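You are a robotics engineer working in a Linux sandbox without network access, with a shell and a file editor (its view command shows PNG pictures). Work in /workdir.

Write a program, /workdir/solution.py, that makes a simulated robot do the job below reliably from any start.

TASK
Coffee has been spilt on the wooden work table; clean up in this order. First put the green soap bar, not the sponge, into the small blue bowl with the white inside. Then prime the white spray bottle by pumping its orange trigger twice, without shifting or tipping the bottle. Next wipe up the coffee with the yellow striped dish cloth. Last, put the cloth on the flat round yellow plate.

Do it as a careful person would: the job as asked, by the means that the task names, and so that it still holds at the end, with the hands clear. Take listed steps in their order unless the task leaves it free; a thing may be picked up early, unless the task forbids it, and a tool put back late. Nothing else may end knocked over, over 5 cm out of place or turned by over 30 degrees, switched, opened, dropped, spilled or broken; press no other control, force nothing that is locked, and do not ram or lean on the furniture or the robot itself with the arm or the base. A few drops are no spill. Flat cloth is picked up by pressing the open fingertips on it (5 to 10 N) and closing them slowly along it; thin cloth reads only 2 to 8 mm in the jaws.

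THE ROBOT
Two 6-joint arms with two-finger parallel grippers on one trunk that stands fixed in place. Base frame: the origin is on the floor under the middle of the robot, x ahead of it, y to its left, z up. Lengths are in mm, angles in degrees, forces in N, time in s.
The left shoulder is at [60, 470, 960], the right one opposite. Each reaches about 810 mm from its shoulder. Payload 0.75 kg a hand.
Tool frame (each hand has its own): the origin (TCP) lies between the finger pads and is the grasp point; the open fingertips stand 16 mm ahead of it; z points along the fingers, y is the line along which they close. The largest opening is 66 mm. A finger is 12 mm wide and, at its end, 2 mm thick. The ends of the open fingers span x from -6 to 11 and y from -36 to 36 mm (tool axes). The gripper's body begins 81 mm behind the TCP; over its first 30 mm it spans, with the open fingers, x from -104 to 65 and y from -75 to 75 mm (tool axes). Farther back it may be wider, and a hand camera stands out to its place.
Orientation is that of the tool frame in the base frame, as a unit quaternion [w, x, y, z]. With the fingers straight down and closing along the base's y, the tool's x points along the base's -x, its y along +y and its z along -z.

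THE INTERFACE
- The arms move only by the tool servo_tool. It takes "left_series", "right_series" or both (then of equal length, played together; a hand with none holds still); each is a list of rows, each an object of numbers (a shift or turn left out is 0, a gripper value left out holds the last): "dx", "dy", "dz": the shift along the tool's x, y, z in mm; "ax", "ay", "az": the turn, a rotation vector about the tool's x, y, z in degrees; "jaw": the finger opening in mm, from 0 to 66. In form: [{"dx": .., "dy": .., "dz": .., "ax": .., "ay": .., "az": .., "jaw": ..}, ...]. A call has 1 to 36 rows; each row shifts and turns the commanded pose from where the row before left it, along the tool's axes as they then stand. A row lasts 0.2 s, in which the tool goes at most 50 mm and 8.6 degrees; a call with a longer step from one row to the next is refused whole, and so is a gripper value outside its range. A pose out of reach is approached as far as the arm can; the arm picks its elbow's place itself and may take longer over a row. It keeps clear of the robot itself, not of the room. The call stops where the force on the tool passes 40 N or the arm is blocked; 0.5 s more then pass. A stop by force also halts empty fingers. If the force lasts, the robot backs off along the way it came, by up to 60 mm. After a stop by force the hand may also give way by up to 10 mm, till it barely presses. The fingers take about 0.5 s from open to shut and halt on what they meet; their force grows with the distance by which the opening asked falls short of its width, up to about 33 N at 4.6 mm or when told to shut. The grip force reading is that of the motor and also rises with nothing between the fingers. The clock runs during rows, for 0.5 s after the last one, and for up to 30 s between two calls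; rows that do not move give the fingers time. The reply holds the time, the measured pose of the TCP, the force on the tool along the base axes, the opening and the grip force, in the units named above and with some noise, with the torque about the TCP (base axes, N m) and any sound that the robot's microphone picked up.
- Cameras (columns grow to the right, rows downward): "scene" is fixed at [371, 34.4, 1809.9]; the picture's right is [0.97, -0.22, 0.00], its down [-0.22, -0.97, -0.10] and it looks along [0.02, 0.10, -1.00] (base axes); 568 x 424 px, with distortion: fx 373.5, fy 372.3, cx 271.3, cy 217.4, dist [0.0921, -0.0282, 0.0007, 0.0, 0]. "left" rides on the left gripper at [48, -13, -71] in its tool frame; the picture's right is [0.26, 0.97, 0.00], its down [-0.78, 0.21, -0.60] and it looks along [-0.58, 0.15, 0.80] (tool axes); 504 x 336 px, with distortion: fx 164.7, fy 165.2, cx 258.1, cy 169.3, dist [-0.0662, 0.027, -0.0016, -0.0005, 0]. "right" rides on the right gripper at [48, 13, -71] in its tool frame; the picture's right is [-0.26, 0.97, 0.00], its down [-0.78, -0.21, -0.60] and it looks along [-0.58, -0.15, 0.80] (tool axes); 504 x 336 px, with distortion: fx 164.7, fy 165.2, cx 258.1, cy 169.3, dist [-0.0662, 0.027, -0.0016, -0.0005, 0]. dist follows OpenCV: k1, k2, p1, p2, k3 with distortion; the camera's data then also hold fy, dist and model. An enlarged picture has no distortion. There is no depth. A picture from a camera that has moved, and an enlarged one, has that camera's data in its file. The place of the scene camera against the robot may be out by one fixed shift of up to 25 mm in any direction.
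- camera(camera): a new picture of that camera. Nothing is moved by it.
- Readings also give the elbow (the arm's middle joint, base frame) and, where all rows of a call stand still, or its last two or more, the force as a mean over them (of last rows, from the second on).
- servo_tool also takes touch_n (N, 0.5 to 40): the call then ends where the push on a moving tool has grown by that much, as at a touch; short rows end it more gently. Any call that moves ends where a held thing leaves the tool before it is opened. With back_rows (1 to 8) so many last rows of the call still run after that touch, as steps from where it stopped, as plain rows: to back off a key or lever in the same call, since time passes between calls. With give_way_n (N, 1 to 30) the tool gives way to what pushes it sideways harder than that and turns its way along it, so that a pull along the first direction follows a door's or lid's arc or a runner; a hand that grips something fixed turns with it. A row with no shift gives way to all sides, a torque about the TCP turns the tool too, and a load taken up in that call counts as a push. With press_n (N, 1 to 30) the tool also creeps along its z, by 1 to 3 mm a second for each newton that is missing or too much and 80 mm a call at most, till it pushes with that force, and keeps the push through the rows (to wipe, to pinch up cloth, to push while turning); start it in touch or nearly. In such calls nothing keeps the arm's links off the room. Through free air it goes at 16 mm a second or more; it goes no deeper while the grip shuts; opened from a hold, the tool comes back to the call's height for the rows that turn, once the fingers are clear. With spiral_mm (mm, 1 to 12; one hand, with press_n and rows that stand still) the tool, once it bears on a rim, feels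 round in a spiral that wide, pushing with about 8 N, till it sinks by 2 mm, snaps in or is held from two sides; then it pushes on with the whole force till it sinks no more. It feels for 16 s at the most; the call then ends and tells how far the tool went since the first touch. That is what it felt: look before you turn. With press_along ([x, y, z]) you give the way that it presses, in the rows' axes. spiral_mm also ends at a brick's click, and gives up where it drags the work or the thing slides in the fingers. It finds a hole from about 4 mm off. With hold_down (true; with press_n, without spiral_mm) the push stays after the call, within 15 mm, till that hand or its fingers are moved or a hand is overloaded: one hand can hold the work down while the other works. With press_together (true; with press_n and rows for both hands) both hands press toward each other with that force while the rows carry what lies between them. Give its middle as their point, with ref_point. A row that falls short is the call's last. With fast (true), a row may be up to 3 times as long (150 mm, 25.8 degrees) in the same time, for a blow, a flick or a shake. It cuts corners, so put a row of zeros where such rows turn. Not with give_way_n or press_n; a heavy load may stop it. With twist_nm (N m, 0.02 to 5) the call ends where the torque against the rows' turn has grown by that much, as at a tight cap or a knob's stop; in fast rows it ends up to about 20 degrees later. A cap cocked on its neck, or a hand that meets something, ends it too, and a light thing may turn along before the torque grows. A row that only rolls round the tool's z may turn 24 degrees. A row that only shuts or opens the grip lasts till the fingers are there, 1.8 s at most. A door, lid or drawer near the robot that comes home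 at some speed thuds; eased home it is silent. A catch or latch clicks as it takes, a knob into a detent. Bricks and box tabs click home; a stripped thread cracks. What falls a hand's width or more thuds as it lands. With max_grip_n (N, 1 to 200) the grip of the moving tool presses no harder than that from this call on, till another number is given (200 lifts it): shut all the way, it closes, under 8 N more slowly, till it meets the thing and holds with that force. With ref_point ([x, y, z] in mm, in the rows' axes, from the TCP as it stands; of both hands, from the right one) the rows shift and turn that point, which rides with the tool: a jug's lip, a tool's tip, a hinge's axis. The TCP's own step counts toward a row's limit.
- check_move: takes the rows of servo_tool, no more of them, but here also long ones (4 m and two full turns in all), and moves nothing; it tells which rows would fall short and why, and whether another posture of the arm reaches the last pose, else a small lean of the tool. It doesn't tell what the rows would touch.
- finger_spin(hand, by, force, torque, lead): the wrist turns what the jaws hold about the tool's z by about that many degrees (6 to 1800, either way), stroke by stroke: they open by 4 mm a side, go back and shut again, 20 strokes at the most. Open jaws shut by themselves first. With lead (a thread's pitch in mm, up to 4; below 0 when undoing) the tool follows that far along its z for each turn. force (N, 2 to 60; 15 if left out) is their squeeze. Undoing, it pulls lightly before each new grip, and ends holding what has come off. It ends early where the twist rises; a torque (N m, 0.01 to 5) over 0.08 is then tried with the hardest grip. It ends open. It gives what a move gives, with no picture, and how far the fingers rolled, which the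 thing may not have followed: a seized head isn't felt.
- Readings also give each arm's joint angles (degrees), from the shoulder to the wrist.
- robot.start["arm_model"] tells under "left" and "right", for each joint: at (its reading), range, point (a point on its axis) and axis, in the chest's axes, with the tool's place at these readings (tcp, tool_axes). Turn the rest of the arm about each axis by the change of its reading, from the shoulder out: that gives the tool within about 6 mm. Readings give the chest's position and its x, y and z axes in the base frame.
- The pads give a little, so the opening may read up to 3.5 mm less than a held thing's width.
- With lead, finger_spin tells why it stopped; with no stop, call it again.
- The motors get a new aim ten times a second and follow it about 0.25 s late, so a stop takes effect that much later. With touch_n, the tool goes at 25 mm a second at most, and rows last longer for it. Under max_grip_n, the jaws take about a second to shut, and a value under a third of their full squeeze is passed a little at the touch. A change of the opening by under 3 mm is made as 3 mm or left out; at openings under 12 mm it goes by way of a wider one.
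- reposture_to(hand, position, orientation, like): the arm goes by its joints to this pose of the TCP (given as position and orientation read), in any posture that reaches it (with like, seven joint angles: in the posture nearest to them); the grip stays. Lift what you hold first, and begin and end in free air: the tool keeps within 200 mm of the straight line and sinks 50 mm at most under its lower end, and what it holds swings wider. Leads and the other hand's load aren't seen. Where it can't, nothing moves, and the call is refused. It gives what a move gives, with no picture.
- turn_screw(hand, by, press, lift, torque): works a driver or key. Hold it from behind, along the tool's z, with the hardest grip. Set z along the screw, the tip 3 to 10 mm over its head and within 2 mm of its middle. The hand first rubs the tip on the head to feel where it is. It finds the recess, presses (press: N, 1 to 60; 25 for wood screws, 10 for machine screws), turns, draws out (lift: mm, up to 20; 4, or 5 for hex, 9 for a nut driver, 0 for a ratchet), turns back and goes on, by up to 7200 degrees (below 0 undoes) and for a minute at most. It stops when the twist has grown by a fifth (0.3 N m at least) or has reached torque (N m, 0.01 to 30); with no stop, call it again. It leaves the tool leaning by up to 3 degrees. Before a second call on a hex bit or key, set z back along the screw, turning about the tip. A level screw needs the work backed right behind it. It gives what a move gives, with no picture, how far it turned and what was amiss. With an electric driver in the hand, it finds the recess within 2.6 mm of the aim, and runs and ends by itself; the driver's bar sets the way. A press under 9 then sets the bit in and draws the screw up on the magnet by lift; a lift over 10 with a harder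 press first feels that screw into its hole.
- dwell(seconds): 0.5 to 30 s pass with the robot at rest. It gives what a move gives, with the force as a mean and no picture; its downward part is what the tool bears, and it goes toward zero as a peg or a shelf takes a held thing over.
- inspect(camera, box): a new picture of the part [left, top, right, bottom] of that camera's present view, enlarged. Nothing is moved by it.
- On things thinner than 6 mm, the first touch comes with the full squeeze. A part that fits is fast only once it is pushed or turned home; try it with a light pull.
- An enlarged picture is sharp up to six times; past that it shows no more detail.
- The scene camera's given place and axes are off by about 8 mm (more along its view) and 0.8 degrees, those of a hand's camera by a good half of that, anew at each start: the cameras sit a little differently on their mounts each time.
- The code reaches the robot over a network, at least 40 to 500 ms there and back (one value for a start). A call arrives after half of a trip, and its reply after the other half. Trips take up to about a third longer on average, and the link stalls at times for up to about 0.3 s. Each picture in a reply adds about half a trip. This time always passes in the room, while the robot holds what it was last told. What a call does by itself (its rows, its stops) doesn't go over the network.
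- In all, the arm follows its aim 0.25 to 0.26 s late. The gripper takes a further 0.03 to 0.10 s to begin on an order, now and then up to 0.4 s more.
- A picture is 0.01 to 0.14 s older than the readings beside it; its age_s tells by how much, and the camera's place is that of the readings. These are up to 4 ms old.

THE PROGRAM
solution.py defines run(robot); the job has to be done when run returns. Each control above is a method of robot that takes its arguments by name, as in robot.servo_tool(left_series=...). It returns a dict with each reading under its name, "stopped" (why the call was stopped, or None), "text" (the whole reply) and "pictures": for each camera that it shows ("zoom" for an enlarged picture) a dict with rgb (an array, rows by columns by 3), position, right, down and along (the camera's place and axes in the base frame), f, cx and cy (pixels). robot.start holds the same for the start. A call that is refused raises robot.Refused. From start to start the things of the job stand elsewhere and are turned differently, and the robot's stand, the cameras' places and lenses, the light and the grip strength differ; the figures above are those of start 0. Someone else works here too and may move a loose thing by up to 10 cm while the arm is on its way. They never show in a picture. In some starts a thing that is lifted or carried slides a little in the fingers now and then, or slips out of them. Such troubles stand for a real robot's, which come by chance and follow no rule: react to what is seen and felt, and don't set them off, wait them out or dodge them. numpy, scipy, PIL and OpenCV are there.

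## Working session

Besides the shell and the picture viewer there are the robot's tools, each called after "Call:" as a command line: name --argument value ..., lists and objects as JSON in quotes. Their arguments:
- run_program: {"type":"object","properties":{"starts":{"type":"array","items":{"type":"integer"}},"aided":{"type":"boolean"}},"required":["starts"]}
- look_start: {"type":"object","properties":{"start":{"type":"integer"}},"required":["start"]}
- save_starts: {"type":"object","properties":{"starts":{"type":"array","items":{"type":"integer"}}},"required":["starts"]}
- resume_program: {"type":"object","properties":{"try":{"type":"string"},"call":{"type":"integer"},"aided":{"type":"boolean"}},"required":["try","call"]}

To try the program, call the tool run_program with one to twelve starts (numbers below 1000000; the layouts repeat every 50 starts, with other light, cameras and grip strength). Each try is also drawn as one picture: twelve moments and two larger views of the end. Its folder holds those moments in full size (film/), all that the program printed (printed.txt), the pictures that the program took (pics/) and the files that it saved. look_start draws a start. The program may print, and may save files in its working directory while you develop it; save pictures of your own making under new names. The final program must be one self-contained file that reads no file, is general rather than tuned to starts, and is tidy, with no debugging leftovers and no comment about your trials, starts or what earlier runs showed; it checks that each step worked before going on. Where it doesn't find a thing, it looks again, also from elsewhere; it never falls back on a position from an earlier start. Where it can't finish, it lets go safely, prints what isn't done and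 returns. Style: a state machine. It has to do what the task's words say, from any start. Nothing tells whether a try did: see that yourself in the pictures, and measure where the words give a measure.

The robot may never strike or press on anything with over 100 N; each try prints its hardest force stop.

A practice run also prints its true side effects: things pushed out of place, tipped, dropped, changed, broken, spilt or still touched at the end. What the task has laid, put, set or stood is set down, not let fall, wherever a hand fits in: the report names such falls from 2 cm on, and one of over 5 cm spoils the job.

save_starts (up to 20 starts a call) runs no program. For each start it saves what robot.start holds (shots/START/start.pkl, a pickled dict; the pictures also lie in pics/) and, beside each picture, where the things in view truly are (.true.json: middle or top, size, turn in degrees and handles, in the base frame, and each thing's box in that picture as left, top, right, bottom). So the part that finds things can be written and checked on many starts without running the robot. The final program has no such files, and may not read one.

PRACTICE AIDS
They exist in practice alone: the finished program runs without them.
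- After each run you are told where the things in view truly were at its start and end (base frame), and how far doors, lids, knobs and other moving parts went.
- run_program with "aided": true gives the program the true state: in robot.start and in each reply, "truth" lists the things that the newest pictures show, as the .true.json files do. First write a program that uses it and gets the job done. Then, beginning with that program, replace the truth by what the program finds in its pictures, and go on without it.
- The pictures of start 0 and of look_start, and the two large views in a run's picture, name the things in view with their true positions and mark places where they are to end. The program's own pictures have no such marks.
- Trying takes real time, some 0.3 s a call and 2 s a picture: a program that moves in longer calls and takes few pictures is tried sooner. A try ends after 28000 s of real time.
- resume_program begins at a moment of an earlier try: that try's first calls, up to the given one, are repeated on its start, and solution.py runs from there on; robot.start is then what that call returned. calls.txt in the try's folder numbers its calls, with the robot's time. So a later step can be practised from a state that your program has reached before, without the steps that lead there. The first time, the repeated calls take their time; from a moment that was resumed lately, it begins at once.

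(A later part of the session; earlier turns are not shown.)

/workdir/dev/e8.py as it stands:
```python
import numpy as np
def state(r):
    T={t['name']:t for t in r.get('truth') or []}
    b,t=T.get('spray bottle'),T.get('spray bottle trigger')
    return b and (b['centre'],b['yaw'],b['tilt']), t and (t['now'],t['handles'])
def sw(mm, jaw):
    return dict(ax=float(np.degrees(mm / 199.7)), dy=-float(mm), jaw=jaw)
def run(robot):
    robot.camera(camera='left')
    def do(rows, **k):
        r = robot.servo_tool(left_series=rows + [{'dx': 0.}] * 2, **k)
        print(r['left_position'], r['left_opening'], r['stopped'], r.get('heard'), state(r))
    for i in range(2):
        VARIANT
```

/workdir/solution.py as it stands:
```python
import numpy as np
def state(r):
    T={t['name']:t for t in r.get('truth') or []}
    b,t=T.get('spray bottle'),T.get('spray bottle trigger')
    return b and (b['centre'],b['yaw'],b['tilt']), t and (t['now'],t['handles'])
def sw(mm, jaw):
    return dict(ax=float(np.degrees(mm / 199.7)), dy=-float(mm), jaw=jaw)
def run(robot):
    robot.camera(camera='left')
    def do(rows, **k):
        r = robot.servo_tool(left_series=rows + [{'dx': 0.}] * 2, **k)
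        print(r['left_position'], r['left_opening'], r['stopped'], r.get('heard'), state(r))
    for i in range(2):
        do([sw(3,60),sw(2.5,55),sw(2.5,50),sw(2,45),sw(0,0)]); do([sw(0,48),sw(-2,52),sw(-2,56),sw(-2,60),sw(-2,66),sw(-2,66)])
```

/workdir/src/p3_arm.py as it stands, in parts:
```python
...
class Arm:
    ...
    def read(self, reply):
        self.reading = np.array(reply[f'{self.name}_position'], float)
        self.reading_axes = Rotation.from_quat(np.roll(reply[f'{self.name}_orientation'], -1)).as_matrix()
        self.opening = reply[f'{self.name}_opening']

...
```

View /workdir/dev/v.png

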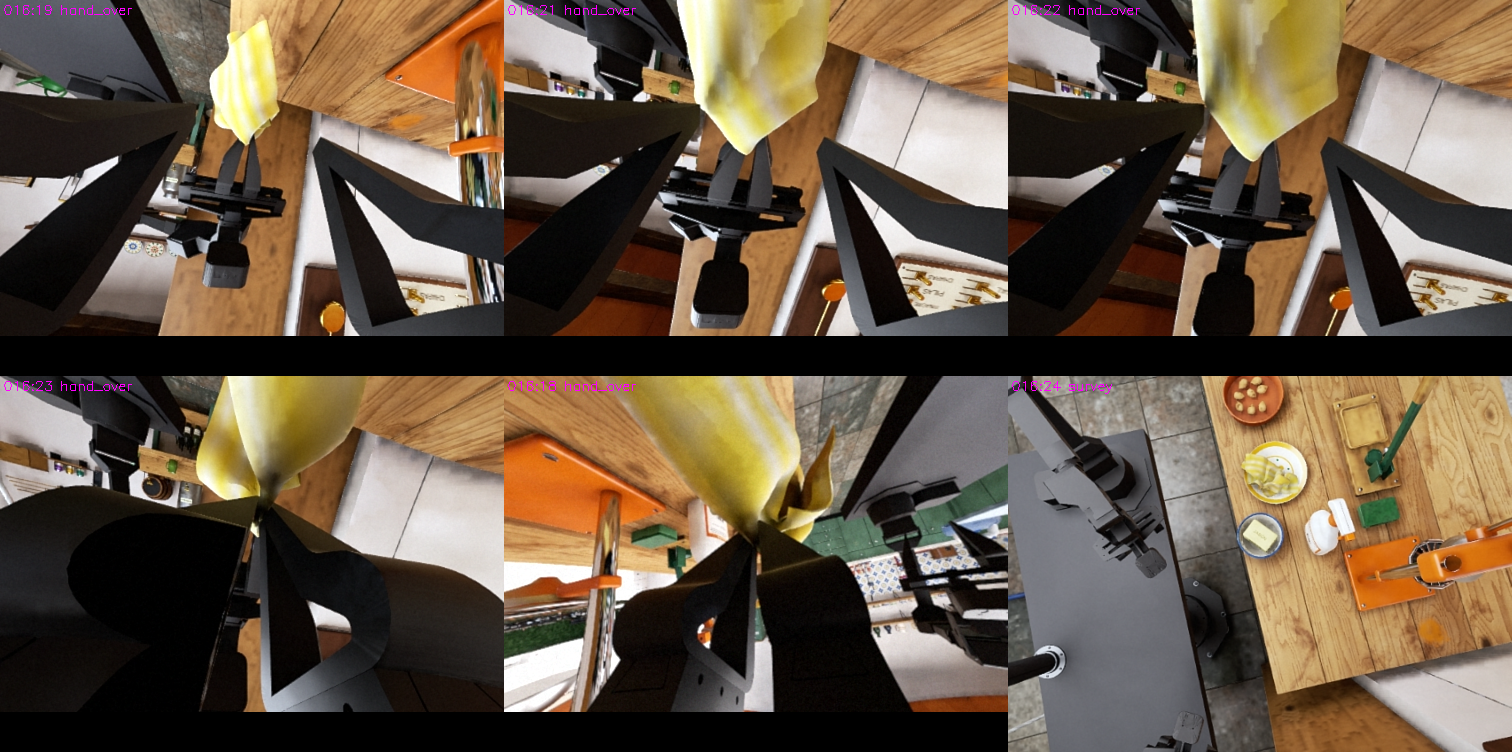

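Call:
resume_program --try "016_start0" --call 56 --aided true

```text
start 0: the program ran to its end; ended at 103 s after 5 calls; force stops 0; side effects: none; picture: runs/017_start0/film.png
truly, at the start (base frame, mm): olive oil soap bar middle [520.0, 370.0, 884.0], turned -90.0 degrees; grater bowl top [436.0, 196.0, 867.0], turned 9.0 degrees; spray bottle trigger middle [590.0, 131.0, 1085.0], turned to -0.0 degrees (shut 0.0, open 20.0); dish cloth middle [510.0, -117.0, 862.0], its own corners [[398.0, -67.0, 861.0], [399.0, -68.0, 863.0], [614.0, -63.0, 863.0], [616.0, -61.0, 861.0]], 54% lying open; side plate middle [520.0, 370.0, 869.0], turned -90.0 degrees; small blue bowl middle [436.0, 196.0, 891.0], turned 9.0 degrees; spray bottle middle [590.0, 167.0, 995.0], turned 90.0 degrees; almond middle [497.0, 566.0, 875.0], turned 64.0 degrees; almond middle [465.0, 583.0, 875.0], turned 95.0 degrees; work table right drawer middle [590.0, 145.0, 731.0], slid to 0.0 (shut 0.0, open 340.0); almond middle [530.0, 568.0, 875.0], turned 74.0 degrees; almond middle [472.0, 612.0, 875.0], turned -21.0 degrees
truly, at the end (base frame, mm): olive oil soap bar middle [434.0, 196.0, 910.0], turned -50.0 degrees; spray bottle trigger middle [594.0, 126.0, 1085.0], turned to -0.0 degrees (shut 0.0, open 20.0); dish cloth middle [510.0, -117.0, 862.0], its own corners [[398.0, -67.0, 861.0], [399.0, -68.0, 863.0], [614.0, -63.0, 863.0], [616.0, -61.0, 861.0]], 54% lying open; side plate middle [520.0, 370.0, 869.0], turned -90.0 degrees; spray bottle middle [592.0, 163.0, 995.0], turned 94.0 degrees; small blue bowl middle [433.0, 196.0, 891.0], turned 18.0 degrees; sponge middle [770.0, 190.0, 876.0]; citrus press ram middle [790.0, 20.0, 1177.0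], slid to -0.0 (shut 0.0, open 75.0); almond cracker lever middle [790.0, 342.0, 1104.0], turned to -75.0 degrees (shut -75.0, open 3.0); work table right drawer middle [590.0, 145.0, 731.0], slid to 0.0 (shut 0.0, open 340.0); citrus press lever middle [743.0, 63.0, 1380.0], turned to -0.0 degrees (shut 0.0, open 100.0); tomato jar middle [486.0, -389.0, 902.0], turned -87.0 degrees; tomato jar middle [485.0, -517.0, 902.0], turned -110.0 degrees
truly, parts that move: spray bottle trigger turns from 0 (shut) to 20 (open) degrees: -0 at the start, -0 to 20 on the way, -0 at the end; work table right drawer slides from 0 (shut) to 340 (open) mm: 0 at the start, 0 to 0 on the way, 0 at the end; almond cracker lever turns from -75 (shut) to 3 (open) degrees: -75 at the start, -75 to -75 on the way, -75 at the end; citrus press ram slides from 0 (shut) to 75 (open) mm: -0 at the start, -0 to -0 on the way, -0 at the end; citrus press lever turns from 0 (shut) to 100 (open) degrees: -0 at the start, -0 to -0 on the way, -0 at the end
[590.5, 160.7, 1062.7] 46.5 None click (([591.0, 167.0, 995.0], 93.0, 1), (20.0, [[592.0, 135.0, 1079.0]]))
[590.7, 152.1, 1062.5] 65.8 None None (([591.0, 165.0, 995.0], 92.0, 0), (-0.0, [[593.0, 122.0, 1080.0]]))
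[590.7, 159.9, 1062.5] 46.2 None click (([591.0, 165.0, 996.0], 95.0, 1), (20.0, [[593.0, 133.0, 1079.0]]))
[590.7, 150.9, 1062.5] 66.1 None None (([592.0, 163.0, 995.0], 94.0, 0), (-0.0, [[595.0, 120.0, 1080.0]]))
```

```bash
cd /workdir; python3 - <<'E'
s=open('/workdir/dev/e8.py').read()
s=s.replace("    for i in range(2):","    do([dict(ax=-4.)])\n    for i in range(2):")
open('/workdir/solution.py','w').write(s.replace('VARIANT',"do([sw(3-2*i,60),sw(2.5,55),sw(2.5,50),sw(2,45),sw(0,0)]); do([sw(0,48),sw(0,52),sw(-2,56),sw(-2,60),sw(-2,66),sw(-2,66)])"))
E
```

```text
(no output)
```

Call:
resume_program --try "016_start0" --call 56 --aided true

```text
start 0: the program ran to its end; ended at 106 s after 6 calls; force stops 0; side effects: spray trigger is still touched; picture: runs/018_start0/film.png
truly, at the start (base frame, mm): olive oil soap bar middle [520.0, 370.0, 884.0], turned -90.0 degrees; grater bowl top [436.0, 196.0, 867.0], turned 9.0 degrees; spray bottle trigger middle [590.0, 131.0, 1085.0], turned to -0.0 degrees (shut 0.0, open 20.0); dish cloth middle [510.0, -117.0, 862.0], its own corners [[398.0, -67.0, 861.0], [399.0, -68.0, 863.0], [614.0, -63.0, 863.0], [616.0, -61.0, 861.0]], 54% lying open; side plate middle [520.0, 370.0, 869.0], turned -90.0 degrees; small blue bowl middle [436.0, 196.0, 891.0], turned 9.0 degrees; spray bottle middle [590.0, 167.0, 995.0], turned 90.0 degrees; almond middle [497.0, 566.0, 875.0], turned 64.0 degrees; almond middle [465.0, 583.0, 875.0], turned 95.0 degrees; work table right drawer middle [590.0, 145.0, 731.0], slid to 0.0 (shut 0.0, open 340.0); almond middle [530.0, 568.0, 875.0], turned 74.0 degrees; almond middle [472.0, 612.0, 875.0], turned -21.0 degrees
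truly, at the end (base frame, mm): olive oil soap bar middle [434.0, 196.0, 910.0], turned -50.0 degrees; spray bottle trigger middle [591.0, 111.0, 1085.0], turned to -0.0 degrees (shut 0.0, open 20.0); dish cloth middle [510.0, -117.0, 862.0], its own corners [[398.0, -67.0, 861.0], [399.0, -68.0, 863.0], [614.0, -63.0, 863.0], [616.0, -61.0, 861.0]], 54% lying open; side plate middle [520.0, 370.0, 869.0], turned -90.0 degrees; spray bottle middle [588.0, 151.0, 996.0], turned 95.0 degrees; small blue bowl middle [433.0, 196.0, 891.0], turned 18.0 degrees; sponge middle [770.0, 190.0, 876.0]; citrus press ram middle [790.0, 20.0, 1177.0], slid to -0.0 (shut 0.0, open 75.0); almond cracker lever middle [790.0, 342.0, 1104.0], turned to -75.0 degrees (shut -75.0, open 3.0); work table right drawer middle [590.0, 145.0, 731.0], slid to 0.0 (shut 0.0, open 340.0); tomato jar middle [486.0, -389.0, 902.0], turned -87.0 degrees; citrus press lever middle [743.0, 63.0, 1380.0], turned to -0.0 degrees (shut 0.0, open 100.0); tomato jar middle [485.0, -517.0, 902.0], turned -110.0 degrees; almond middle [530.0, 568.0, 875.0], turned 74.0 degrees
truly, parts that move: spray bottle trigger turns from 0 (shut) to 20 (open) degrees: -0 at the start, -0 to -0 on the way, -0 at the end; work table right drawer slides from 0 (shut) to 340 (open) mm: 0 at the start, 0 to 0 on the way, 0 at the end; citrus press ram slides from 0 (shut) to 75 (open) mm: -0 at the start, -0 to -0 on the way, -0 at the end; almond cracker lever turns from -75 (shut) to 3 (open) degrees: -75 at the start, -75 to -75 on the way, -75 at the end; citrus press lever turns from 0 (shut) to 100 (open) degrees: -0 at the start, -0 to -0 on the way, -0 at the end
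[593.3, 149.2, 1052.1] 66.1 None None (([590.0, 168.0, 995.0], 90.0, 0), (-0.0, [[590.0, 124.0, 1080.0]]))
[595.1, 162.5, 1050.3] 27.3 None None (([590.0, 162.0, 995.0], 92.0, 1), (-0.0, [[591.0, 118.0, 1080.0]]))
[593.9, 153.8, 1050.8] 65.8 None None (([589.0, 161.0, 995.0], 92.0, 0), (-0.0, [[591.0, 117.0, 1080.0]]))
[593.8, 160.8, 1050.6] 26.9 None None (([589.0, 160.0, 995.0], 93.0, 0), (-0.0, [[591.0, 117.0, 1080.0]]))
[594.1, 154.3, 1052.5] 65.5 None None (([588.0, 151.0, 996.0], 95.0, 2), (-0.0, [[592.0, 104.0, 1080.0]]))
```

```bash
cd /workdir; python3 - <<'E'
s=open('/workdir/dev/e8.py').read()
open('/workdir/solution.py','w').write(s.replace('VARIANT',"do([sw(3-2*i,60),sw(2.5,55),sw(2.5,50),sw(2,45),sw(0,39)]); do([sw(0,48),sw(0,52),sw(-2,56),sw(-2,60),sw(-2,66),sw(-2,66)])"))
E
```

```text
(no output)
```

Call:
resume_program --try "016_start0" --call 56 --aided true

```text
start 0: the program ran to its end; ended at 104 s after 5 calls; force stops 0; side effects: spray trigger is still touched; picture: runs/019_start0/film.png
truly, at the start (base frame, mm): olive oil soap bar middle [520.0, 370.0, 884.0], turned -90.0 degrees; grater bowl top [436.0, 196.0, 867.0], turned 9.0 degrees; spray bottle trigger middle [590.0, 131.0, 1085.0], turned to -0.0 degrees (shut 0.0, open 20.0); dish cloth middle [510.0, -117.0, 862.0], its own corners [[398.0, -67.0, 861.0], [399.0, -68.0, 863.0], [614.0, -63.0, 863.0], [616.0, -61.0, 861.0]], 54% lying open; side plate middle [520.0, 370.0, 869.0], turned -90.0 degrees; small blue bowl middle [436.0, 196.0, 891.0], turned 9.0 degrees; spray bottle middle [590.0, 167.0, 995.0], turned 90.0 degrees; almond middle [497.0, 566.0, 875.0], turned 64.0 degrees; almond middle [465.0, 583.0, 875.0], turned 95.0 degrees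; work table right drawer middle [590.0, 145.0, 731.0], slid to 0.0 (shut 0.0, open 340.0); almond middle [530.0, 568.0, 875.0], turned 74.0 degrees; almond middle [472.0, 612.0, 875.0], turned -21.0 degrees
truly, at the end (base frame, mm): olive oil soap bar middle [434.0, 196.0, 910.0], turned -50.0 degrees; spray bottle trigger middle [594.0, 128.0, 1086.0], turned to -0.0 degrees (shut 0.0, open 20.0); dish cloth middle [510.0, -117.0, 862.0], its own corners [[398.0, -67.0, 861.0], [399.0, -68.0, 863.0], [614.0, -63.0, 863.0], [616.0, -61.0, 861.0]], 54% lying open; side plate middle [520.0, 370.0, 869.0], turned -90.0 degrees; spray bottle middle [591.0, 164.0, 995.0], turned 94.0 degrees; small blue bowl middle [433.0, 196.0, 891.0], turned 18.0 degrees; sponge middle [770.0, 190.0, 876.0]; citrus press ram middle [790.0, 20.0, 1177.0], slid to -0.0 (shut 0.0, open 75.0); almond cracker lever middle [790.0, 342.0, 1104.0], turned to -75.0 degrees (shut -75.0, open 3.0); work table right drawer middle [590.0, 145.0, 731.0], slid to 0.0 (shut 0.0, open 340.0); citrus press lever middle [743.0, 63.0, 1380.0], turned to -0.0 degrees (shut 0.0, open 100.0); tomato jar middle [486.0, -389.0, 902.0], turned -87.0 degrees; tomato jar middle [485.0, -517.0, 902.0], turned -110.0 degrees
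truly, parts that move: spray bottle trigger turns from 0 (shut) to 20 (open) degrees: -0 at the start, -0 to 20 on the way, -0 at the end; work table right drawer slides from 0 (shut) to 340 (open) mm: 0 at the start, 0 to 0 on the way, 0 at the end; citrus press ram slides from 0 (shut) to 75 (open) mm: -0 at the start, -0 to -0 on the way, -0 at the end; almond cracker lever turns from -75 (shut) to 3 (open) degrees: -75 at the start, -75 to -75 on the way, -75 at the end; citrus press lever turns from 0 (shut) to 100 (open) degrees: -0 at the start, -0 to -0 on the way, -0 at the end
[590.1, 159.8, 1062.7] 46.5 None click (([591.0, 166.0, 995.0], 92.0, 1), (20.0, [[591.0, 134.0, 1079.0]]))
[590.6, 153.0, 1063.5] 66.1 None None (([591.0, 164.0, 995.0], 92.0, 0), (-0.0, [[593.0, 121.0, 1080.0]]))
[590.7, 159.8, 1063.4] 46.5 None click (([592.0, 165.0, 996.0], 94.0, 1), (20.0, [[594.0, 133.0, 1079.0]]))
[590.5, 153.2, 1063.7] 65.8 None None (([591.0, 164.0, 995.0], 94.0, 1), (-0.0, [[594.0, 121.0, 1081.0]]))
```

```bash
cd /workdir && ls && wc -l src/* && cat build.sh && cat src/p1_base.py
```

```text
__pycache__
build.sh
dev
pics
runs
shots
solution.py
src
start0
  114 src/p1_base.py
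  304 src/p2_vision.py
  114 src/p3_arm.py
  400 src/p4_job.py
  932 total
#!/bin/bash
cd /workdir
cat src/p1_base.py src/p2_vision.py src/p3_arm.py src/p4_job.py > solution.py
[ "$1" = final ] || cat dev/tail.py >> solution.py
python3 -m py_compile solution.py && wc -l solution.py
"""Cleans up spilt coffee: soap into the bowl, prime the spray bottle, wipe, cloth onto the plate.

The scene camera's picture of the table is the map in which everything is placed. The hand
cameras find their own place in that map from the wood grain, which corrects the arms' readings.
Lengths are in mm, angles in degrees, forces in N.
"""
import copy
import itertools
from collections import Counter, namedtuple

import cv2
import numpy as np
from scipy.ndimage import map_coordinates
from scipy.optimize import least_squares
from scipy.spatial.transform import Rotation

UP = np.array([0.0, 0.0, 1.0])

# The table, the part of it that is searched, and the things on it.
TABLE = 860.0
WORK_MIDDLE, WORK_HALF = np.array([550.0, 110.0, TABLE]), np.array([260.0, 470.0])
PLATE_RADIUS, PLATE_RIM, PLATE_FLOOR = 90.0, TABLE + 19, TABLE + 8
BOWL_RADIUS, BOWL_RIM, BOWL_SEAT = 61.0, TABLE + 61, TABLE + 37
SOAP_HEIGHT = 32.0
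BOTTLE_RADIUS, BOTTLE_TOP, COLLAR = 58.0, TABLE + 272, TABLE + 209

# The robot.
SHOULDERS = {'left': np.array([60.0, 470.0, 960.0]), 'right': np.array([60.0, -470.0, 960.0])}
WRIST_REACH = 575.0
WRIST_TO_TCP, TCP_TO_TIP = 199.7, 16.4
OPEN = 66.0

MOST_TROUBLES = 10


class Trouble(Exception):
    """A step did not go as planned."""


# ---------------------------------------------------------------- geometry

def unit(vector):
    return np.asarray(vector, float) / np.linalg.norm(vector)


def bearing(degrees):
    return np.array([np.cos(np.radians(degrees)), np.sin(np.radians(degrees)), 0.0])


def azimuth(vector):
    return np.degrees(np.arctan2(vector[1], vector[0]))


def wrap(degrees, period=360):
    return (degrees + period / 2) % period - period / 2


def spun(degrees):
    return Rotation.from_rotvec(np.radians(degrees)).as_matrix()


def spin_of(axes):
    return np.degrees(Rotation.from_matrix(axes).as_rotvec())


def level(point, z):
    return np.array([point[0], point[1], z])


def apart(a, b):
    """Horizontal distance."""
    return np.linalg.norm(np.asarray(a)[..., :2] - np.asarray(b)[..., :2], axis=-1)


def stance(heading, tilt):
    """Tool axes with level fingertips and the fingers swung from straight down toward a heading."""
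    along = bearing(heading) * np.sin(np.radians(tilt)) - UP * np.cos(np.radians(tilt))
    across = bearing(heading + 90)
    return np.column_stack([np.cross(across, along), across, along])


def pose_of(tip, heading, tilt):
    """The place and axes of the tool for a stance with the fingertips at a point."""
    axes = stance(heading, tilt)
    return tip - TCP_TO_TIP * axes[:, 2], axes


def lattice(*axes):
    return np.stack(np.meshgrid(*axes, indexing='ij'), -1).reshape(-1, len(axes))


def ring(radius, z=0.0, count=36, squash=1.0):
    angles = np.linspace(0, 2 * np.pi, count, endpoint=False)
    return np.c_[radius * np.cos(angles), squash * radius * np.sin(angles), np.full(count, z)]


def rectangle(back, front, half_width, heights):
    """Points along the sides of a rectangle at each height, leaving out the corners."""
    return np.r_[lattice(np.linspace(back + 6, front - 6, 14), [-half_width, half_width], heights),
                 lattice([back, front], np.linspace(-0.6, 0.6, 7) * half_width, heights)]


def ramp(value, zero, one):
    return np.clip((value - zero) / (one - zero), 0, 1).astype(np.float32)


def disc(diameter):
    return cv2.getStructuringElement(cv2.MORPH_ELLIPSE, (int(diameter) | 1,) * 2)


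def sample(field, pixels, outside='constant'):
    return map_coordinates(field, [pixels[..., 1], pixels[..., 0]], order=1, mode=outside)
```

```bash
cd /workdir && cat src/p2_vision.py
```

```text
# ---------------------------------------------------------------- pictures

class View:
    """A picture, the place of its camera, and how well each pixel matches the things' colours."""

    def __init__(self, picture, white=None):
        self.rgb = picture['rgb']
        self.origin = np.array(picture['position'], float)
        self.axes = np.column_stack([picture['right'], picture['down'], picture['along']]).astype(float)
        self.lens = np.array([[picture['f'], 0, picture['cx']],
                              [0, picture.get('fy', picture['f']), picture['cy']], [0, 0, 1.0]])
        self.distortion = np.array(picture.get('dist', np.zeros(5)), float)
        self.white = self.find_white() if white is None else white
        self.colours = self.classify()

    def find_white(self):
        """The colour of the white things on the table; they hold the most blue."""
        pixels = Overhead(self, TABLE, WORK_MIDDLE, WORK_HALF, 4.0).of(self.rgb).reshape(-1, 3)
        pixels = pixels[pixels.max(1) > 60]
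        if len(pixels) < 200:
            pixels = self.rgb.reshape(-1, 3)
        return np.median(pixels[pixels[:, 2] >= np.percentile(pixels[:, 2], 98)], axis=0)

    def classify(self):
        red, green, blue = np.moveaxis((self.rgb + 8.0) / (self.white + 8.0), -1, 0)
        redder, yellower = np.log(red / green), np.log(green / blue)
        warmth = redder + yellower
        pale = ramp(green, 0.48, 0.62) * ramp(redder, 0.16, 0.07)
        return {
            'white': pale * ramp(yellower, 0.2, 0.08) * ramp(warmth, -0.35, -0.15),
            'soap': pale * ramp(yellower, 0.08, 0.18) * ramp(yellower, 0.6, 0.45),
            'yellow': ramp(green, 0.35, 0.5) * ramp(yellower - 2.5 * redder, 0.2, 0.5),
            'blue': ramp(blue, 0.25, 0.4) * ramp(warmth, -0.05, -0.5),
            'orange': ramp(red, 0.4, 0.6) * ramp(redder, 0.25, 0.45) * ramp(warmth, 1.05, 1.65),
            'coffee': ramp(red, 0.72, 0.58) * ramp(warmth, 0.8, 1.1),
            'wood': ramp(red, 0.5, 0.65) * ramp(redder, 0.08, 0.16) * ramp(warmth, 1.6, 1.3),
        }

    def placed(self, origin, axes):
        other = copy.copy(self)
        other.origin, other.axes = origin, axes
        return other

    def nudged(self, change):
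        return self.placed(self.origin + change[:3], spun(change[3:]) @ self.axes)

    def project(self, points):
        local = (np.asarray(points, float) - self.origin) @ self.axes
        depth = np.maximum(local[..., 2], 1e-3)
        x, y = np.clip(local[..., 0] / depth, -9, 9), np.clip(local[..., 1] / depth, -9, 9)
        k1, k2, p1, p2, k3 = self.distortion
        r2 = np.minimum(x * x + y * y, 4.0)
        gain = 1 + r2 * (k1 + r2 * (k2 + r2 * k3))
        u = x * gain + 2 * p1 * x * y + p2 * (r2 + 2 * x * x)
        v = y * gain + 2 * p2 * x * y + p1 * (r2 + 2 * y * y)
        return np.stack([u, v], -1) * self.lens.diagonal()[:2] + self.lens[:2, 2]

    def on_table(self, pixels):
        flat = cv2.undistortPoints(pixels.reshape(-1, 1, 2), self.lens, self.distortion)[:, 0]
        rays = np.c_[flat, np.ones(len(flat))] @ self.axes.T
        return self.origin + rays * ((TABLE - self.origin[2]) / rays[:, 2])[:, None]


class Overhead:
    """A level rectangle of the room as a view shows it, redrawn to scale."""

    def __init__(self, view, z, middle, half, cell=1.0):
        half = np.broadcast_to(half, 2)
        self.corner, self.z, self.cell = middle[:2] - half, z, cell
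        rows, columns = (2 * half / cell).astype(int)
        self.points = self.place(np.stack(np.meshgrid(np.arange(columns), np.arange(rows)), -1))
        self.pixels = view.project(self.points).astype(np.float32)

    def place(self, cells):
        xy = self.corner + np.asarray(cells, float)[..., ::-1] * self.cell
        return np.concatenate([xy, np.full(xy.shape[:-1] + (1,), self.z)], -1)

    def of(self, field):
        return cv2.remap(field, self.pixels[..., 0], self.pixels[..., 1], cv2.INTER_LINEAR)

    def blobs(self, mask, gap, thinnest):
        """The connected parts of a mask, with narrow gaps filled and thin strips left out."""
        mask = cv2.morphologyEx(mask.astype(np.uint8), cv2.MORPH_CLOSE, disc(gap / self.cell))
        mask = cv2.morphologyEx(mask, cv2.MORPH_OPEN, disc(thinnest / self.cell))
        count, labels = cv2.connectedComponents(mask)
        return [labels == label for label in range(1, count)]

    def area(self, blob):
        return blob.sum() * self.cell ** 2

    def around(self, blob, width):
        return (cv2.dilate(blob.astype(np.uint8), disc(2 * width / self.cell)) > 0) & ~blob


class TableMap:
    """The wood grain as the scene camera sees it, to find where a hand camera truly is."""

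    def __init__(self, view):
        self.sift = cv2.SIFT_create(contrastThreshold=0.02)
        self.points, self.marks = self.features(view, WORK_MIDDLE, WORK_HALF + 60)

    def features(self, view, middle, half):
        top = Overhead(view, TABLE, middle, half)
        grey = cv2.cvtColor(top.of(view.rgb), cv2.COLOR_RGB2GRAY).astype(np.float32)
        lit = cv2.erode((grey > 35).astype(np.uint8), disc(5))
        tone = np.log(grey + 10) * lit
        mean = cv2.GaussianBlur(tone, (0, 0), 10) / (cv2.GaussianBlur(lit * 1.0, (0, 0), 10) + 1e-3)
        grain = np.clip(128 + (tone - mean) * lit * 500, 0, 255).astype(np.uint8)
        keys, marks = self.sift.detectAndCompute(grain, lit)
        return top.place(np.reshape([key.pt for key in keys], (-1, 2))), marks

    def locate(self, view):
        """The view with its camera at its true place, or None."""
        change = np.zeros(6)
        for gate in (80, 12):
            guess = view.nudged(change)
            points, marks = self.features(guess, view.origin + 150 * view.axes[:, 2], 300)
            if len(points) < 30:
                return None
            near = (apart(points[:, None], self.points[None]) < gate).astype(np.uint8)
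            matches = [pair[0] for pair in cv2.BFMatcher().knnMatch(marks, self.marks, 2, near)
                       if len(pair) == 1 or len(pair) == 2 and pair[0].distance < 0.85 * pair[1].distance]
            if len(matches) < 30:
                return None
            seen, known = points[[m.queryIdx for m in matches]], self.points[[m.trainIdx for m in matches]]
            good = cv2.findHomography(seen[:, :2], known[:, :2], cv2.RANSAC, 2.0, maxIters=5000)[1].ravel() > 0
            if good.sum() < 25:
                return None
            pixels, known = guess.project(seen[good]), known[good]
            change = least_squares(lambda x: (view.nudged(x).on_table(pixels) - known)[:, :2].ravel(),
                                   change, loss='cauchy', f_scale=0.7).x
        plausible = np.linalg.norm(change[:3]) < 70 and np.linalg.norm(change[3:]) < 12
        return view.nudged(change) if plausible else None


def fit_mount(view):
    """Where a hand camera sits on its gripper, from the outline of the dark, open fingers.

    The view is given and returned in tool axes, with the share of the outline that fits.
    """
    corners = np.array([[14.8, 44.8, -10], [9.6, 33, 16.4], [-0.75, 33, 16.4], [-21.5, 38.3, -45]])
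    edges = [(a * [1, side, 1], b * [1, side, 1], share, side) for side in (1, -1)
             for a, b, count in zip(corners, corners[1:], (10, 8, 16)) for share in np.linspace(0.12, 0.88, count)]
    starts, ends, shares, sides = map(np.array, zip(*edges))
    points = starts + (ends - starts) * shares[:, None]

    def outward(guess):
        run = guess.project(points + 0.01 * (ends - starts)) - guess.project(points)
        return np.c_[-run[:, 1], run[:, 0]] * (sides / np.linalg.norm(run, axis=1))[:, None]

    def miss(change):
        return ((view.nudged(change).project(points) - edge) * normals).sum(1)

    light = view.rgb.max(2).astype(np.float32)
    shifts = lattice(*[np.arange(-15, 15.1, 1.5)] * 3)
    field = cv2.GaussianBlur(np.clip(light, 40, 110), (0, 0), 1.5)
    pixels, normals = view.project(points - shifts[:, None]), outward(view)
    contrast = sample(field, pixels + 3 * normals, 'nearest') - sample(field, pixels - 3 * normals, 'nearest')
    change = np.r_[shifts[contrast.mean(1).argmax()], 0, 0, 0]
    field = cv2.GaussianBlur(light, (0, 0), 0.7)
    for reach in (5, 3, 2.5):
        pixels, normals = view.nudged(change).project(points), outward(view.nudged(change))
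        steps = np.arange(-reach, reach + 0.01, 0.25)
        profile = sample(field, pixels[:, None] + normals[:, None] * steps[:, None], 'nearest')
        slope = np.gradient(cv2.GaussianBlur(profile, (7, 1), 1.5), axis=1)
        edge = pixels + normals * steps[slope.argmax(1)][:, None]
        weight = np.clip(slope.max(1) / 5, 0, 1) * (profile[:, 0] < 90)
        change = least_squares(lambda x: np.r_[miss(x) * weight / 0.4, x[:3] / 5, x[3:] / 0.3],
                               change, loss='soft_l1').x
    return view.nudged(change), np.mean((np.abs(miss(change)) < 1) & (weight > 0.3))


# ---------------------------------------------------------------- finding the things

Thing = namedtuple('Thing', 'place yaw')
Patch = namedtuple('Patch', 'place points depths')


class Shape:
    """A rigid thing as groups of points, each with a colour that counts for it or against it."""

    def __init__(self, *groups):
        self.groups = groups

    def fit(self, view, guess, *stages):
        """Searches grids of (x, y, z, yaw), each given by its reaches and steps; returns the best and its score."""
        best = np.r_[guess.place, guess.yaw]
        for reaches, steps in stages:
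            reaches, steps = np.broadcast_arrays(reaches, steps)
            poses = best + lattice(*[np.arange(-(r // s), r // s + 1) * s for r, s in zip(reaches, steps)])
            blur = max(0.5, 0.5 * steps[1] * view.lens[0, 0] / np.linalg.norm(best[:3] - view.origin))
            turns = spun(poses[:, 3:] * UP).transpose(0, 2, 1)
            scores = sum(weight * sample(cv2.GaussianBlur(view.colours[colour], (0, 0), blur),
                                         view.project(points @ turns + poses[:, None, :3])).mean(1)
                         for colour, weight, points in self.groups)
            best = poses[scores.argmax()]
        return Thing(best[:3], best[3]), scores.max()


def head_shape(side):
    """The orange collar, trigger and nozzle, looked at along +y or -y: x toward the nozzle, origin under the collar."""
    outlines = [(0, [(16.4, 3), (16.4, 18)]), (0, [(-16.4, 18), (-16.4, 3)]),
                (-6, [(38.3, -7), (44.7, -7), (46.4, 14), (39.5, 36)]), (3, [(31, 33), (38.5, 13), (37.5, -5)]),
                (-7, [(48, 44), (58.5, 44), (58.5, 58), (48, 58)])]
    edge = [(16.4 * bearing(angle), -UP) for angle in range(-140, -39, 10)]
    for depth, corners in outlines:
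        for a, b in itertools.pairwise(np.insert(np.array(corners, float), 1, depth, axis=1)):
            shares = np.arange(1, np.linalg.norm(b - a), 2.0)
            edge += [(a + share * unit(b - a), np.cross([0, 1, 0], unit(b - a))) for share in shares]
    points, normals = (np.array(part) * [1, side, 1] for part in zip(*edge))
    return Shape(('orange', 1, points - 1.5 * normals), ('orange', -1, points + 1.5 * normals))


PLATE = Shape(('yellow', 0.6, np.r_[ring(79.5, -2), ring(85.5, -0.5)]),
              ('yellow', -0.3, np.r_[ring(73, -4), ring(92)]), ('white', 0.4, ring(66, -6)))
BOWL = Shape(('blue', 0.7, ring(59.4, count=60)), ('blue', -0.4, np.r_[ring(52), ring(67)]),
             ('white', 0.3, ring(51)), ('white', -0.3, ring(68)))
BOTTLE = Shape(('white', 0.4, np.r_[ring(45, 60, 8, 0.5), ring(46, 110, 12, 0.5), ring(22, 155, 6, 0.6)]),
               ('white', 0.3, lattice([-26, -10, 10, 28, 43], [-9, 9], [250, 266])),
               ('orange', 0.3, lattice([51, 56], [-3, 3], [258, 264])),
               ('white', -0.4, np.r_[ring(70, 0, 16, 0.65), lattice([-52, 56], [-10, 10], [264])]))
CROWN = Shape(('white', 1, rectangle(-18, 41, 10, [269])), ('white', -1, rectangle(-22, 47, 15, [269])))
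SOAP = Shape(('soap', 1, rectangle(-36, 36, 24, [-2, -28])), ('soap', -1, rectangle(-43, 43, 31, [-2, -28])))


def find_round(shape, z, view, near=WORK_MIDDLE, half=WORK_HALF, least=0.3):
    thing, score = shape.fit(view, Thing(level(near, z), 0), ((*np.broadcast_to(half, 2), 0, 0), 5),
                             ((6, 6, 0, 0), 1))
    return thing if score > least else None


def find_plate(view, **where):
    return find_round(PLATE, PLATE_RIM, view, **where)


def find_bowl(view, **where):
    return find_round(BOWL, BOWL_RIM, view, **where)


def find_bottle(view, near=WORK_MIDDLE, half=WORK_HALF):
    thing, score = BOTTLE.fit(view, Thing(level(near, TABLE), 0),
                              ((*np.broadcast_to(half, 2), 0, 165), (12, 12, 1, 30)),
                              ((12, 12, 0, 30), (3, 3, 1, 6)))
    if score < 0.55:
        return None
    return CROWN.fit(view, thing, ((10, 10, 0, 28), (2, 2, 1, 4)), ((2, 2, 0, 4), (0.5, 0.5, 1, 1)))[0]


def find_soap(view, z, near=WORK_MIDDLE, half=WORK_HALF):
    """The middle of the soap's top, taken to lie at the height z, and the heading of its long side."""
    top = Overhead(view, z, near, half)
    yellow = top.of(view.colours['yellow'])
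    found = []
    for blob in top.blobs(top.of(view.colours['soap']) > 0.5, 1, 21):
        middle, (length, width), angle = cv2.minAreaRect(top.points[blob][:, :2].astype(np.float32))
        if length < width:
            length, width, angle = width, length, angle + 90
        if 45 < length < 125 and 26 < width < 85 and yellow[blob].mean() < 0.5:
            found.append((abs(length - 80) + abs(width - 55), Thing(level(middle, z), angle)))
    if not found:
        return None
    rough = min(found, key=lambda entry: entry[0])[1]
    return SOAP.fit(view, rough, ((14, 14, 0, 8), (2, 2, 1, 4)), ((2, 2, 0, 3), (0.5, 0.5, 1, 1)))[0]


def as_patch(top, blob):
    depths = cv2.distanceTransform(blob.astype(np.uint8), cv2.DIST_L2, 3) * top.cell
    return Patch(top.points[blob].mean(0), top.points[blob], depths[blob])


def find_cloth(view, near=WORK_MIDDLE, half=WORK_HALF):
    """The points that the cloth covers, each with its distance from the cloth's edge."""
    top = Overhead(view, TABLE + 8, near, half, 2.0)
    yellow = top.of(view.colours['yellow']) > 0.5
    blobs = [blob for blob in top.blobs(yellow | (top.of(view.colours['soap']) > 0.5), 5, 28)
             if top.area(blob) > 2500 and top.area(blob & yellow) > 0.3 * top.area(blob)]
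    return as_patch(top, max(blobs, key=top.area)) if blobs else None


def find_spill(view):
    """The thickest dark brown blot that has wood all round it."""
    top = Overhead(view, TABLE, WORK_MIDDLE, WORK_HALF, 2.0)
    wood = top.of(view.colours['wood'])
    blots = [(as_patch(top, blob), wood[top.around(blob, 20)].mean())
             for blob in top.blobs(top.of(view.colours['coffee']) > 0.5, 5, 9)
             if 1200 < top.area(blob) < 25000 and blob[1:-1, 1:-1].sum() == blob.sum()]
    blots = [(patch.depths.max() * share, patch) for patch, share in blots if share > 0.6]
    return max(blots, key=lambda blot: blot[0])[1] if blots else None


def find_remains(view, spill):
    """The points of the spill that are still clearly darker than the wood round them."""
    top = Overhead(view, TABLE, spill.place, 90)
    green = top.of(view.rgb[..., 1])
    dark = cv2.morphologyEx((green < 0.7 * np.percentile(green, 60)).astype(np.uint8), cv2.MORPH_OPEN, disc(5))
    return spill.points[sample(dark, (spill.points[:, :2] - top.corner)[:, ::-1]) > 0]


def cloth_has_moved(before, now, cloth):
    """Whether two views of one camera show much wood turned to cloth, or cloth to wood."""
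    top = Overhead(now, TABLE, cloth.place, 190, 2.0)
    swapped = before.colours['wood'] * now.colours['yellow'] + before.colours['yellow'] * now.colours['wood']
    return sum(map(top.area, top.blobs(top.of(swapped) > 0.4, 15, 11))) > 1500
```

```bash
cd /workdir && cat src/p3_arm.py; cat dev/tail.py
```

```text
# ---------------------------------------------------------------- the arms

def row(shift=(0, 0, 0), turn=(0, 0, 0), **jaw):
    return dict(zip(('dx', 'dy', 'dz', 'ax', 'ay', 'az'), map(float, (*shift, *turn))), **jaw)


def box(x, y, z):
    return lattice(*[np.linspace(low, high, int((high - low) / 25) + 2) for low, high in (x, y, z)])


# Points that fill the open hand, in tool axes: fingers, rail, camera, housing, wrist.
HAND = np.r_[box((-6, 11), (-36, 36), (0, 16)), box((-25, 25), (-55, 55), (-81, -35)),
             box((-30, 35), (-75, 75), (-111, -81)), box((30, 65), (-30, 30), (-111, -70)),
             box((-104, -30), (-28, 28), (-150, -81)), box((-40, 40), (-40, 40), (-240, -111))]


class Arm:
    """One arm, worked in the map's frame: its readings are corrected by what its camera sees."""

    def __init__(self, robot, name):
        self.robot, self.name, self.shoulder = robot, name, SHOULDERS[name]
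        self.shift, self.twist = np.zeros(3), np.eye(3)
        self.read(robot.start)
        self.aim, self.aim_axes = self.reading, self.reading_axes
        camera = View(robot.start['pictures'][name])
        self.mount = self.axes.T @ (camera.origin - self.place), self.axes.T @ camera.axes
        self.mount_fit = 0.6
        self.rest = None  # where what the hand holds can be set down

    @property
    def place(self):
        return self.reading + self.shift

    @property
    def axes(self):
        return self.reading_axes @ self.twist

    def read(self, reply):
        self.reading = np.array(reply[f'{self.name}_position'], float)
        self.reading_axes = Rotation.from_quat(np.roll(reply[f'{self.name}_orientation'], -1)).as_matrix()
        self.opening = reply[f'{self.name}_opening']

    def heading_to(self, place):
        return azimuth(place - self.shoulder)

    def spare_reach(self, place, axes):
        wrist = place - self.shift - WRIST_TO_TCP * axes[:, 2]
        return WRIST_REACH - np.linalg.norm(wrist - self.shoulder)

    def look(self, table):
        """A view from the hand's camera; where the map shows its true place, the correction is renewed."""
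        view = View(self.robot.camera(camera=self.name)['pictures'][self.name])
        if self.mount_fit < 0.9 and self.opening > OPEN - 1:
            fitted, share = fit_mount(view.placed(*self.mount))
            if share > self.mount_fit:
                self.mount, self.mount_fit = (fitted.origin, fitted.axes), share
        view = view.placed(self.place + self.axes @ self.mount[0], self.axes @ self.mount[1])
        located = table.locate(view)
        if located:
            axes = located.axes @ self.mount[1].T
            self.shift = located.origin - axes @ self.mount[0] - self.reading
            self.twist = self.reading_axes.T @ axes
        return located or view

    def play(self, rows, **options):
        """Runs rows and keeps track of the commanded pose, which a stop or the end of the reach sets anew."""
        for first in range(0, len(rows), 36):
            series = rows[first:first + 36]
            reply = self.robot.servo_tool(**{f'{self.name}_series': series}, **options)
            self.read(reply)
            for step in series:
                self.aim = self.aim + self.aim_axes @ [step['dx'], step['dy'], step['dz']]
                self.aim_axes = self.aim_axes @ spun([step['ax'], step['ay'], step['az']])
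            far_off = np.linalg.norm(self.reading - self.aim) > 45
            if reply['stopped'] or far_off or 'out of reach' in reply['text']:
                self.aim, self.aim_axes = self.reading, self.reading_axes
            if reply['stopped'] or far_off:
                raise Trouble(reply['stopped'] or f'the {self.name} hand fell short of its goal')
        return reply

    def command(self, aim, aim_axes, step):
        shift, turn = aim - self.aim, spin_of(self.aim_axes.T @ aim_axes)
        count = int(max(np.linalg.norm(shift) / step, np.linalg.norm(turn) / min(7, step / 2.5))) + 1
        self.play([row((self.aim_axes @ spun(turn * i / count)).T @ shift / count, turn / count)
                   for i in range(count)] + [row()])

    def move(self, place, axes, step=30):
        """Commands a pose, along a straight line; friction leaves the hand some millimetres off it."""
        self.command(place - self.shift, axes @ self.twist.T, step)

    def move_by(self, shift, step=15):
        self.command(self.aim + shift, self.aim_axes, step)

    def trim(self, place, axes):
        """Adds what is still missing to the command; exact while the hand keeps going one way."""
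        self.command(self.aim + place - self.place, axes @ self.axes.T @ self.aim_axes, 20)

    def touch_down(self, press, lowest):
        """Lowers the hand until its command lies so much farther below it than in free air."""
        free = max(10, self.reading[2] - self.aim[2])
        while self.place[2] > lowest:
            height = self.reading[2]
            self.move_by(-3 * UP)
            lag = self.reading[2] - self.aim[2]
            if height - self.reading[2] > 2:
                free = lag
            if lag - free > press:
                return
        raise Trouble('nothing was felt under the hand')

    def set_jaw(self, *openings):
        self.play([row(jaw=float(opening)) for opening in openings] + [row()] * 3)



# ======== development logging
import pickle as _pickle, sys as _sys
np.set_printoptions(precision=1, suppress=True, linewidth=200)
_LOG = open('log.txt', 'w'); _VIEWS = []; _T = [0.0]
def _say(*a):
    print(f'{_T[0]:6.1f}', *a, file=_LOG, flush=True)
def _where():
    f = _sys._getframe(2); names = []
    while f and f.f_code.co_name not in ('run', '_run'):
        if not f.f_code.co_name.startswith(('_', '<')) and f.f_code.co_name not in ('play', 'command'): names.append(f.f_code.co_name)
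        f = f.f_back
    return '/'.join(names[::-1])
class _Robot:
    def __init__(s, robot): s.r = robot; s.start = robot.start; s.Refused = robot.Refused; s.last = robot.start; s.n = 0
    def __getattr__(s, name):
        def call(**kw):
            s.last = r = getattr(s.r, name)(**kw); s.n += 1
            if 't' in r: _T[0] = r['t']
            if r.get('truth') and name in ('camera', 'inspect'):
                _say('      truth', *[f"{t['name'][-10:]}={t.get('centre')}/{t.get('yaw','')}/{t.get('tilt','')}" for t in r['truth'] if t['name'] in ('olive oil soap bar', 'small blue bowl', 'spray bottle', 'dish cloth', 'side plate')])
            elif r.get('truth') and 'prime' in _where():
                _say('      bottle', *[f"{t.get('centre')}/{t.get('yaw','')}/{t.get('tilt','')} {t.get('now','')}" for t in r['truth'] if t['name'].startswith('spray bottle')])
            return r
        return call
_play = Arm.play
def _play2(s, rows, **kw):
    try: return _play(s, rows, **kw)
    finally:
        r = s.robot.last
        extra = [k + '=' + str(r[k])[:150] for k in r if k not in ('text', 'truth', 'pictures', 'stopped', 't', 'arm_model') and not k.startswith(('left_', 'right_', 'chest')) and 'joints allow' not in k and 'stops so far' not in k and 'stopped in' not in k]
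        _say(f"#{s.robot.n} {s.name[0]} {_where()} P={s.place} e={s.reading - s.aim} F={np.array(r[s.name + '_wrist_force']).round()} q={np.array(r[s.name + '_joint angles']).round().astype(int)[[0,1,3,4,5,6]]} j={s.opening}", ('STOP ' + r['stopped'][:200]) if r['stopped'] else '', *extra)
Arm.play = _play2
def _keep(v, tag):
    _VIEWS.append(dict(tag=tag, rgb=v.rgb, origin=v.origin, axes=v.axes, lens=v.lens, dist=v.distortion, white=v.white))
    _pickle.dump(_VIEWS[-1], open(f'view{len(_VIEWS) - 1:03d}.pkl', 'wb')); return len(_VIEWS) - 1
_look = Arm.look
def _look2(s, *a):
    old = s.shift; v = _look(s, *a)
    _say(f"   look v{_keep(v, _where())} {'NOFIX' if old is s.shift else ''} shift={s.shift} twist={spin_of(s.twist)} P={s.place} level={s.axes[2,1]*66:.1f} mount={s.mount[0]} {s.mount_fit:.2f} white={v.white}")
    return v
Arm.look = _look2
def _wrap_view(name):
    old = getattr(Job, name)
    def new(s, *a):
        v = old(s, *a); _say(f'   {name} v{_keep(v, _where())}'); return v
    setattr(Job, name, new)
_wrap_view('scene'); _wrap_view('close_up')
_fit = Shape.fit; _SC = []
def _fit2(s, *a):
    r = _fit(s, *a); _SC.append(round(float(r[1]), 2))
    if _sys._getframe(1).f_code.co_name[:5] != 'find_': _say('   fit', r[0].place, r[0].yaw, _SC.pop())
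    return r
Shape.fit = _fit2
def _wrap_find(name):
    old = globals()[name]
    def new(*a, **k):
        _SC.clear(); t = old(*a, **k)
        _say('   ' + name, None if t is None else len(t) if isinstance(t, np.ndarray) else (f'{t.place} yaw {t.yaw:.0f}' if isinstance(t, Thing) else f'{t.place} n={len(t.points)} depth={t.depths.max():.0f}'), _SC); return t
    globals()[name] = new
for _n in [n for n in list(globals()) if n.startswith('find_') and n != 'find_round']: _wrap_find(_n)
_run = run
def run(robot):
    _run(_Robot(robot))
```

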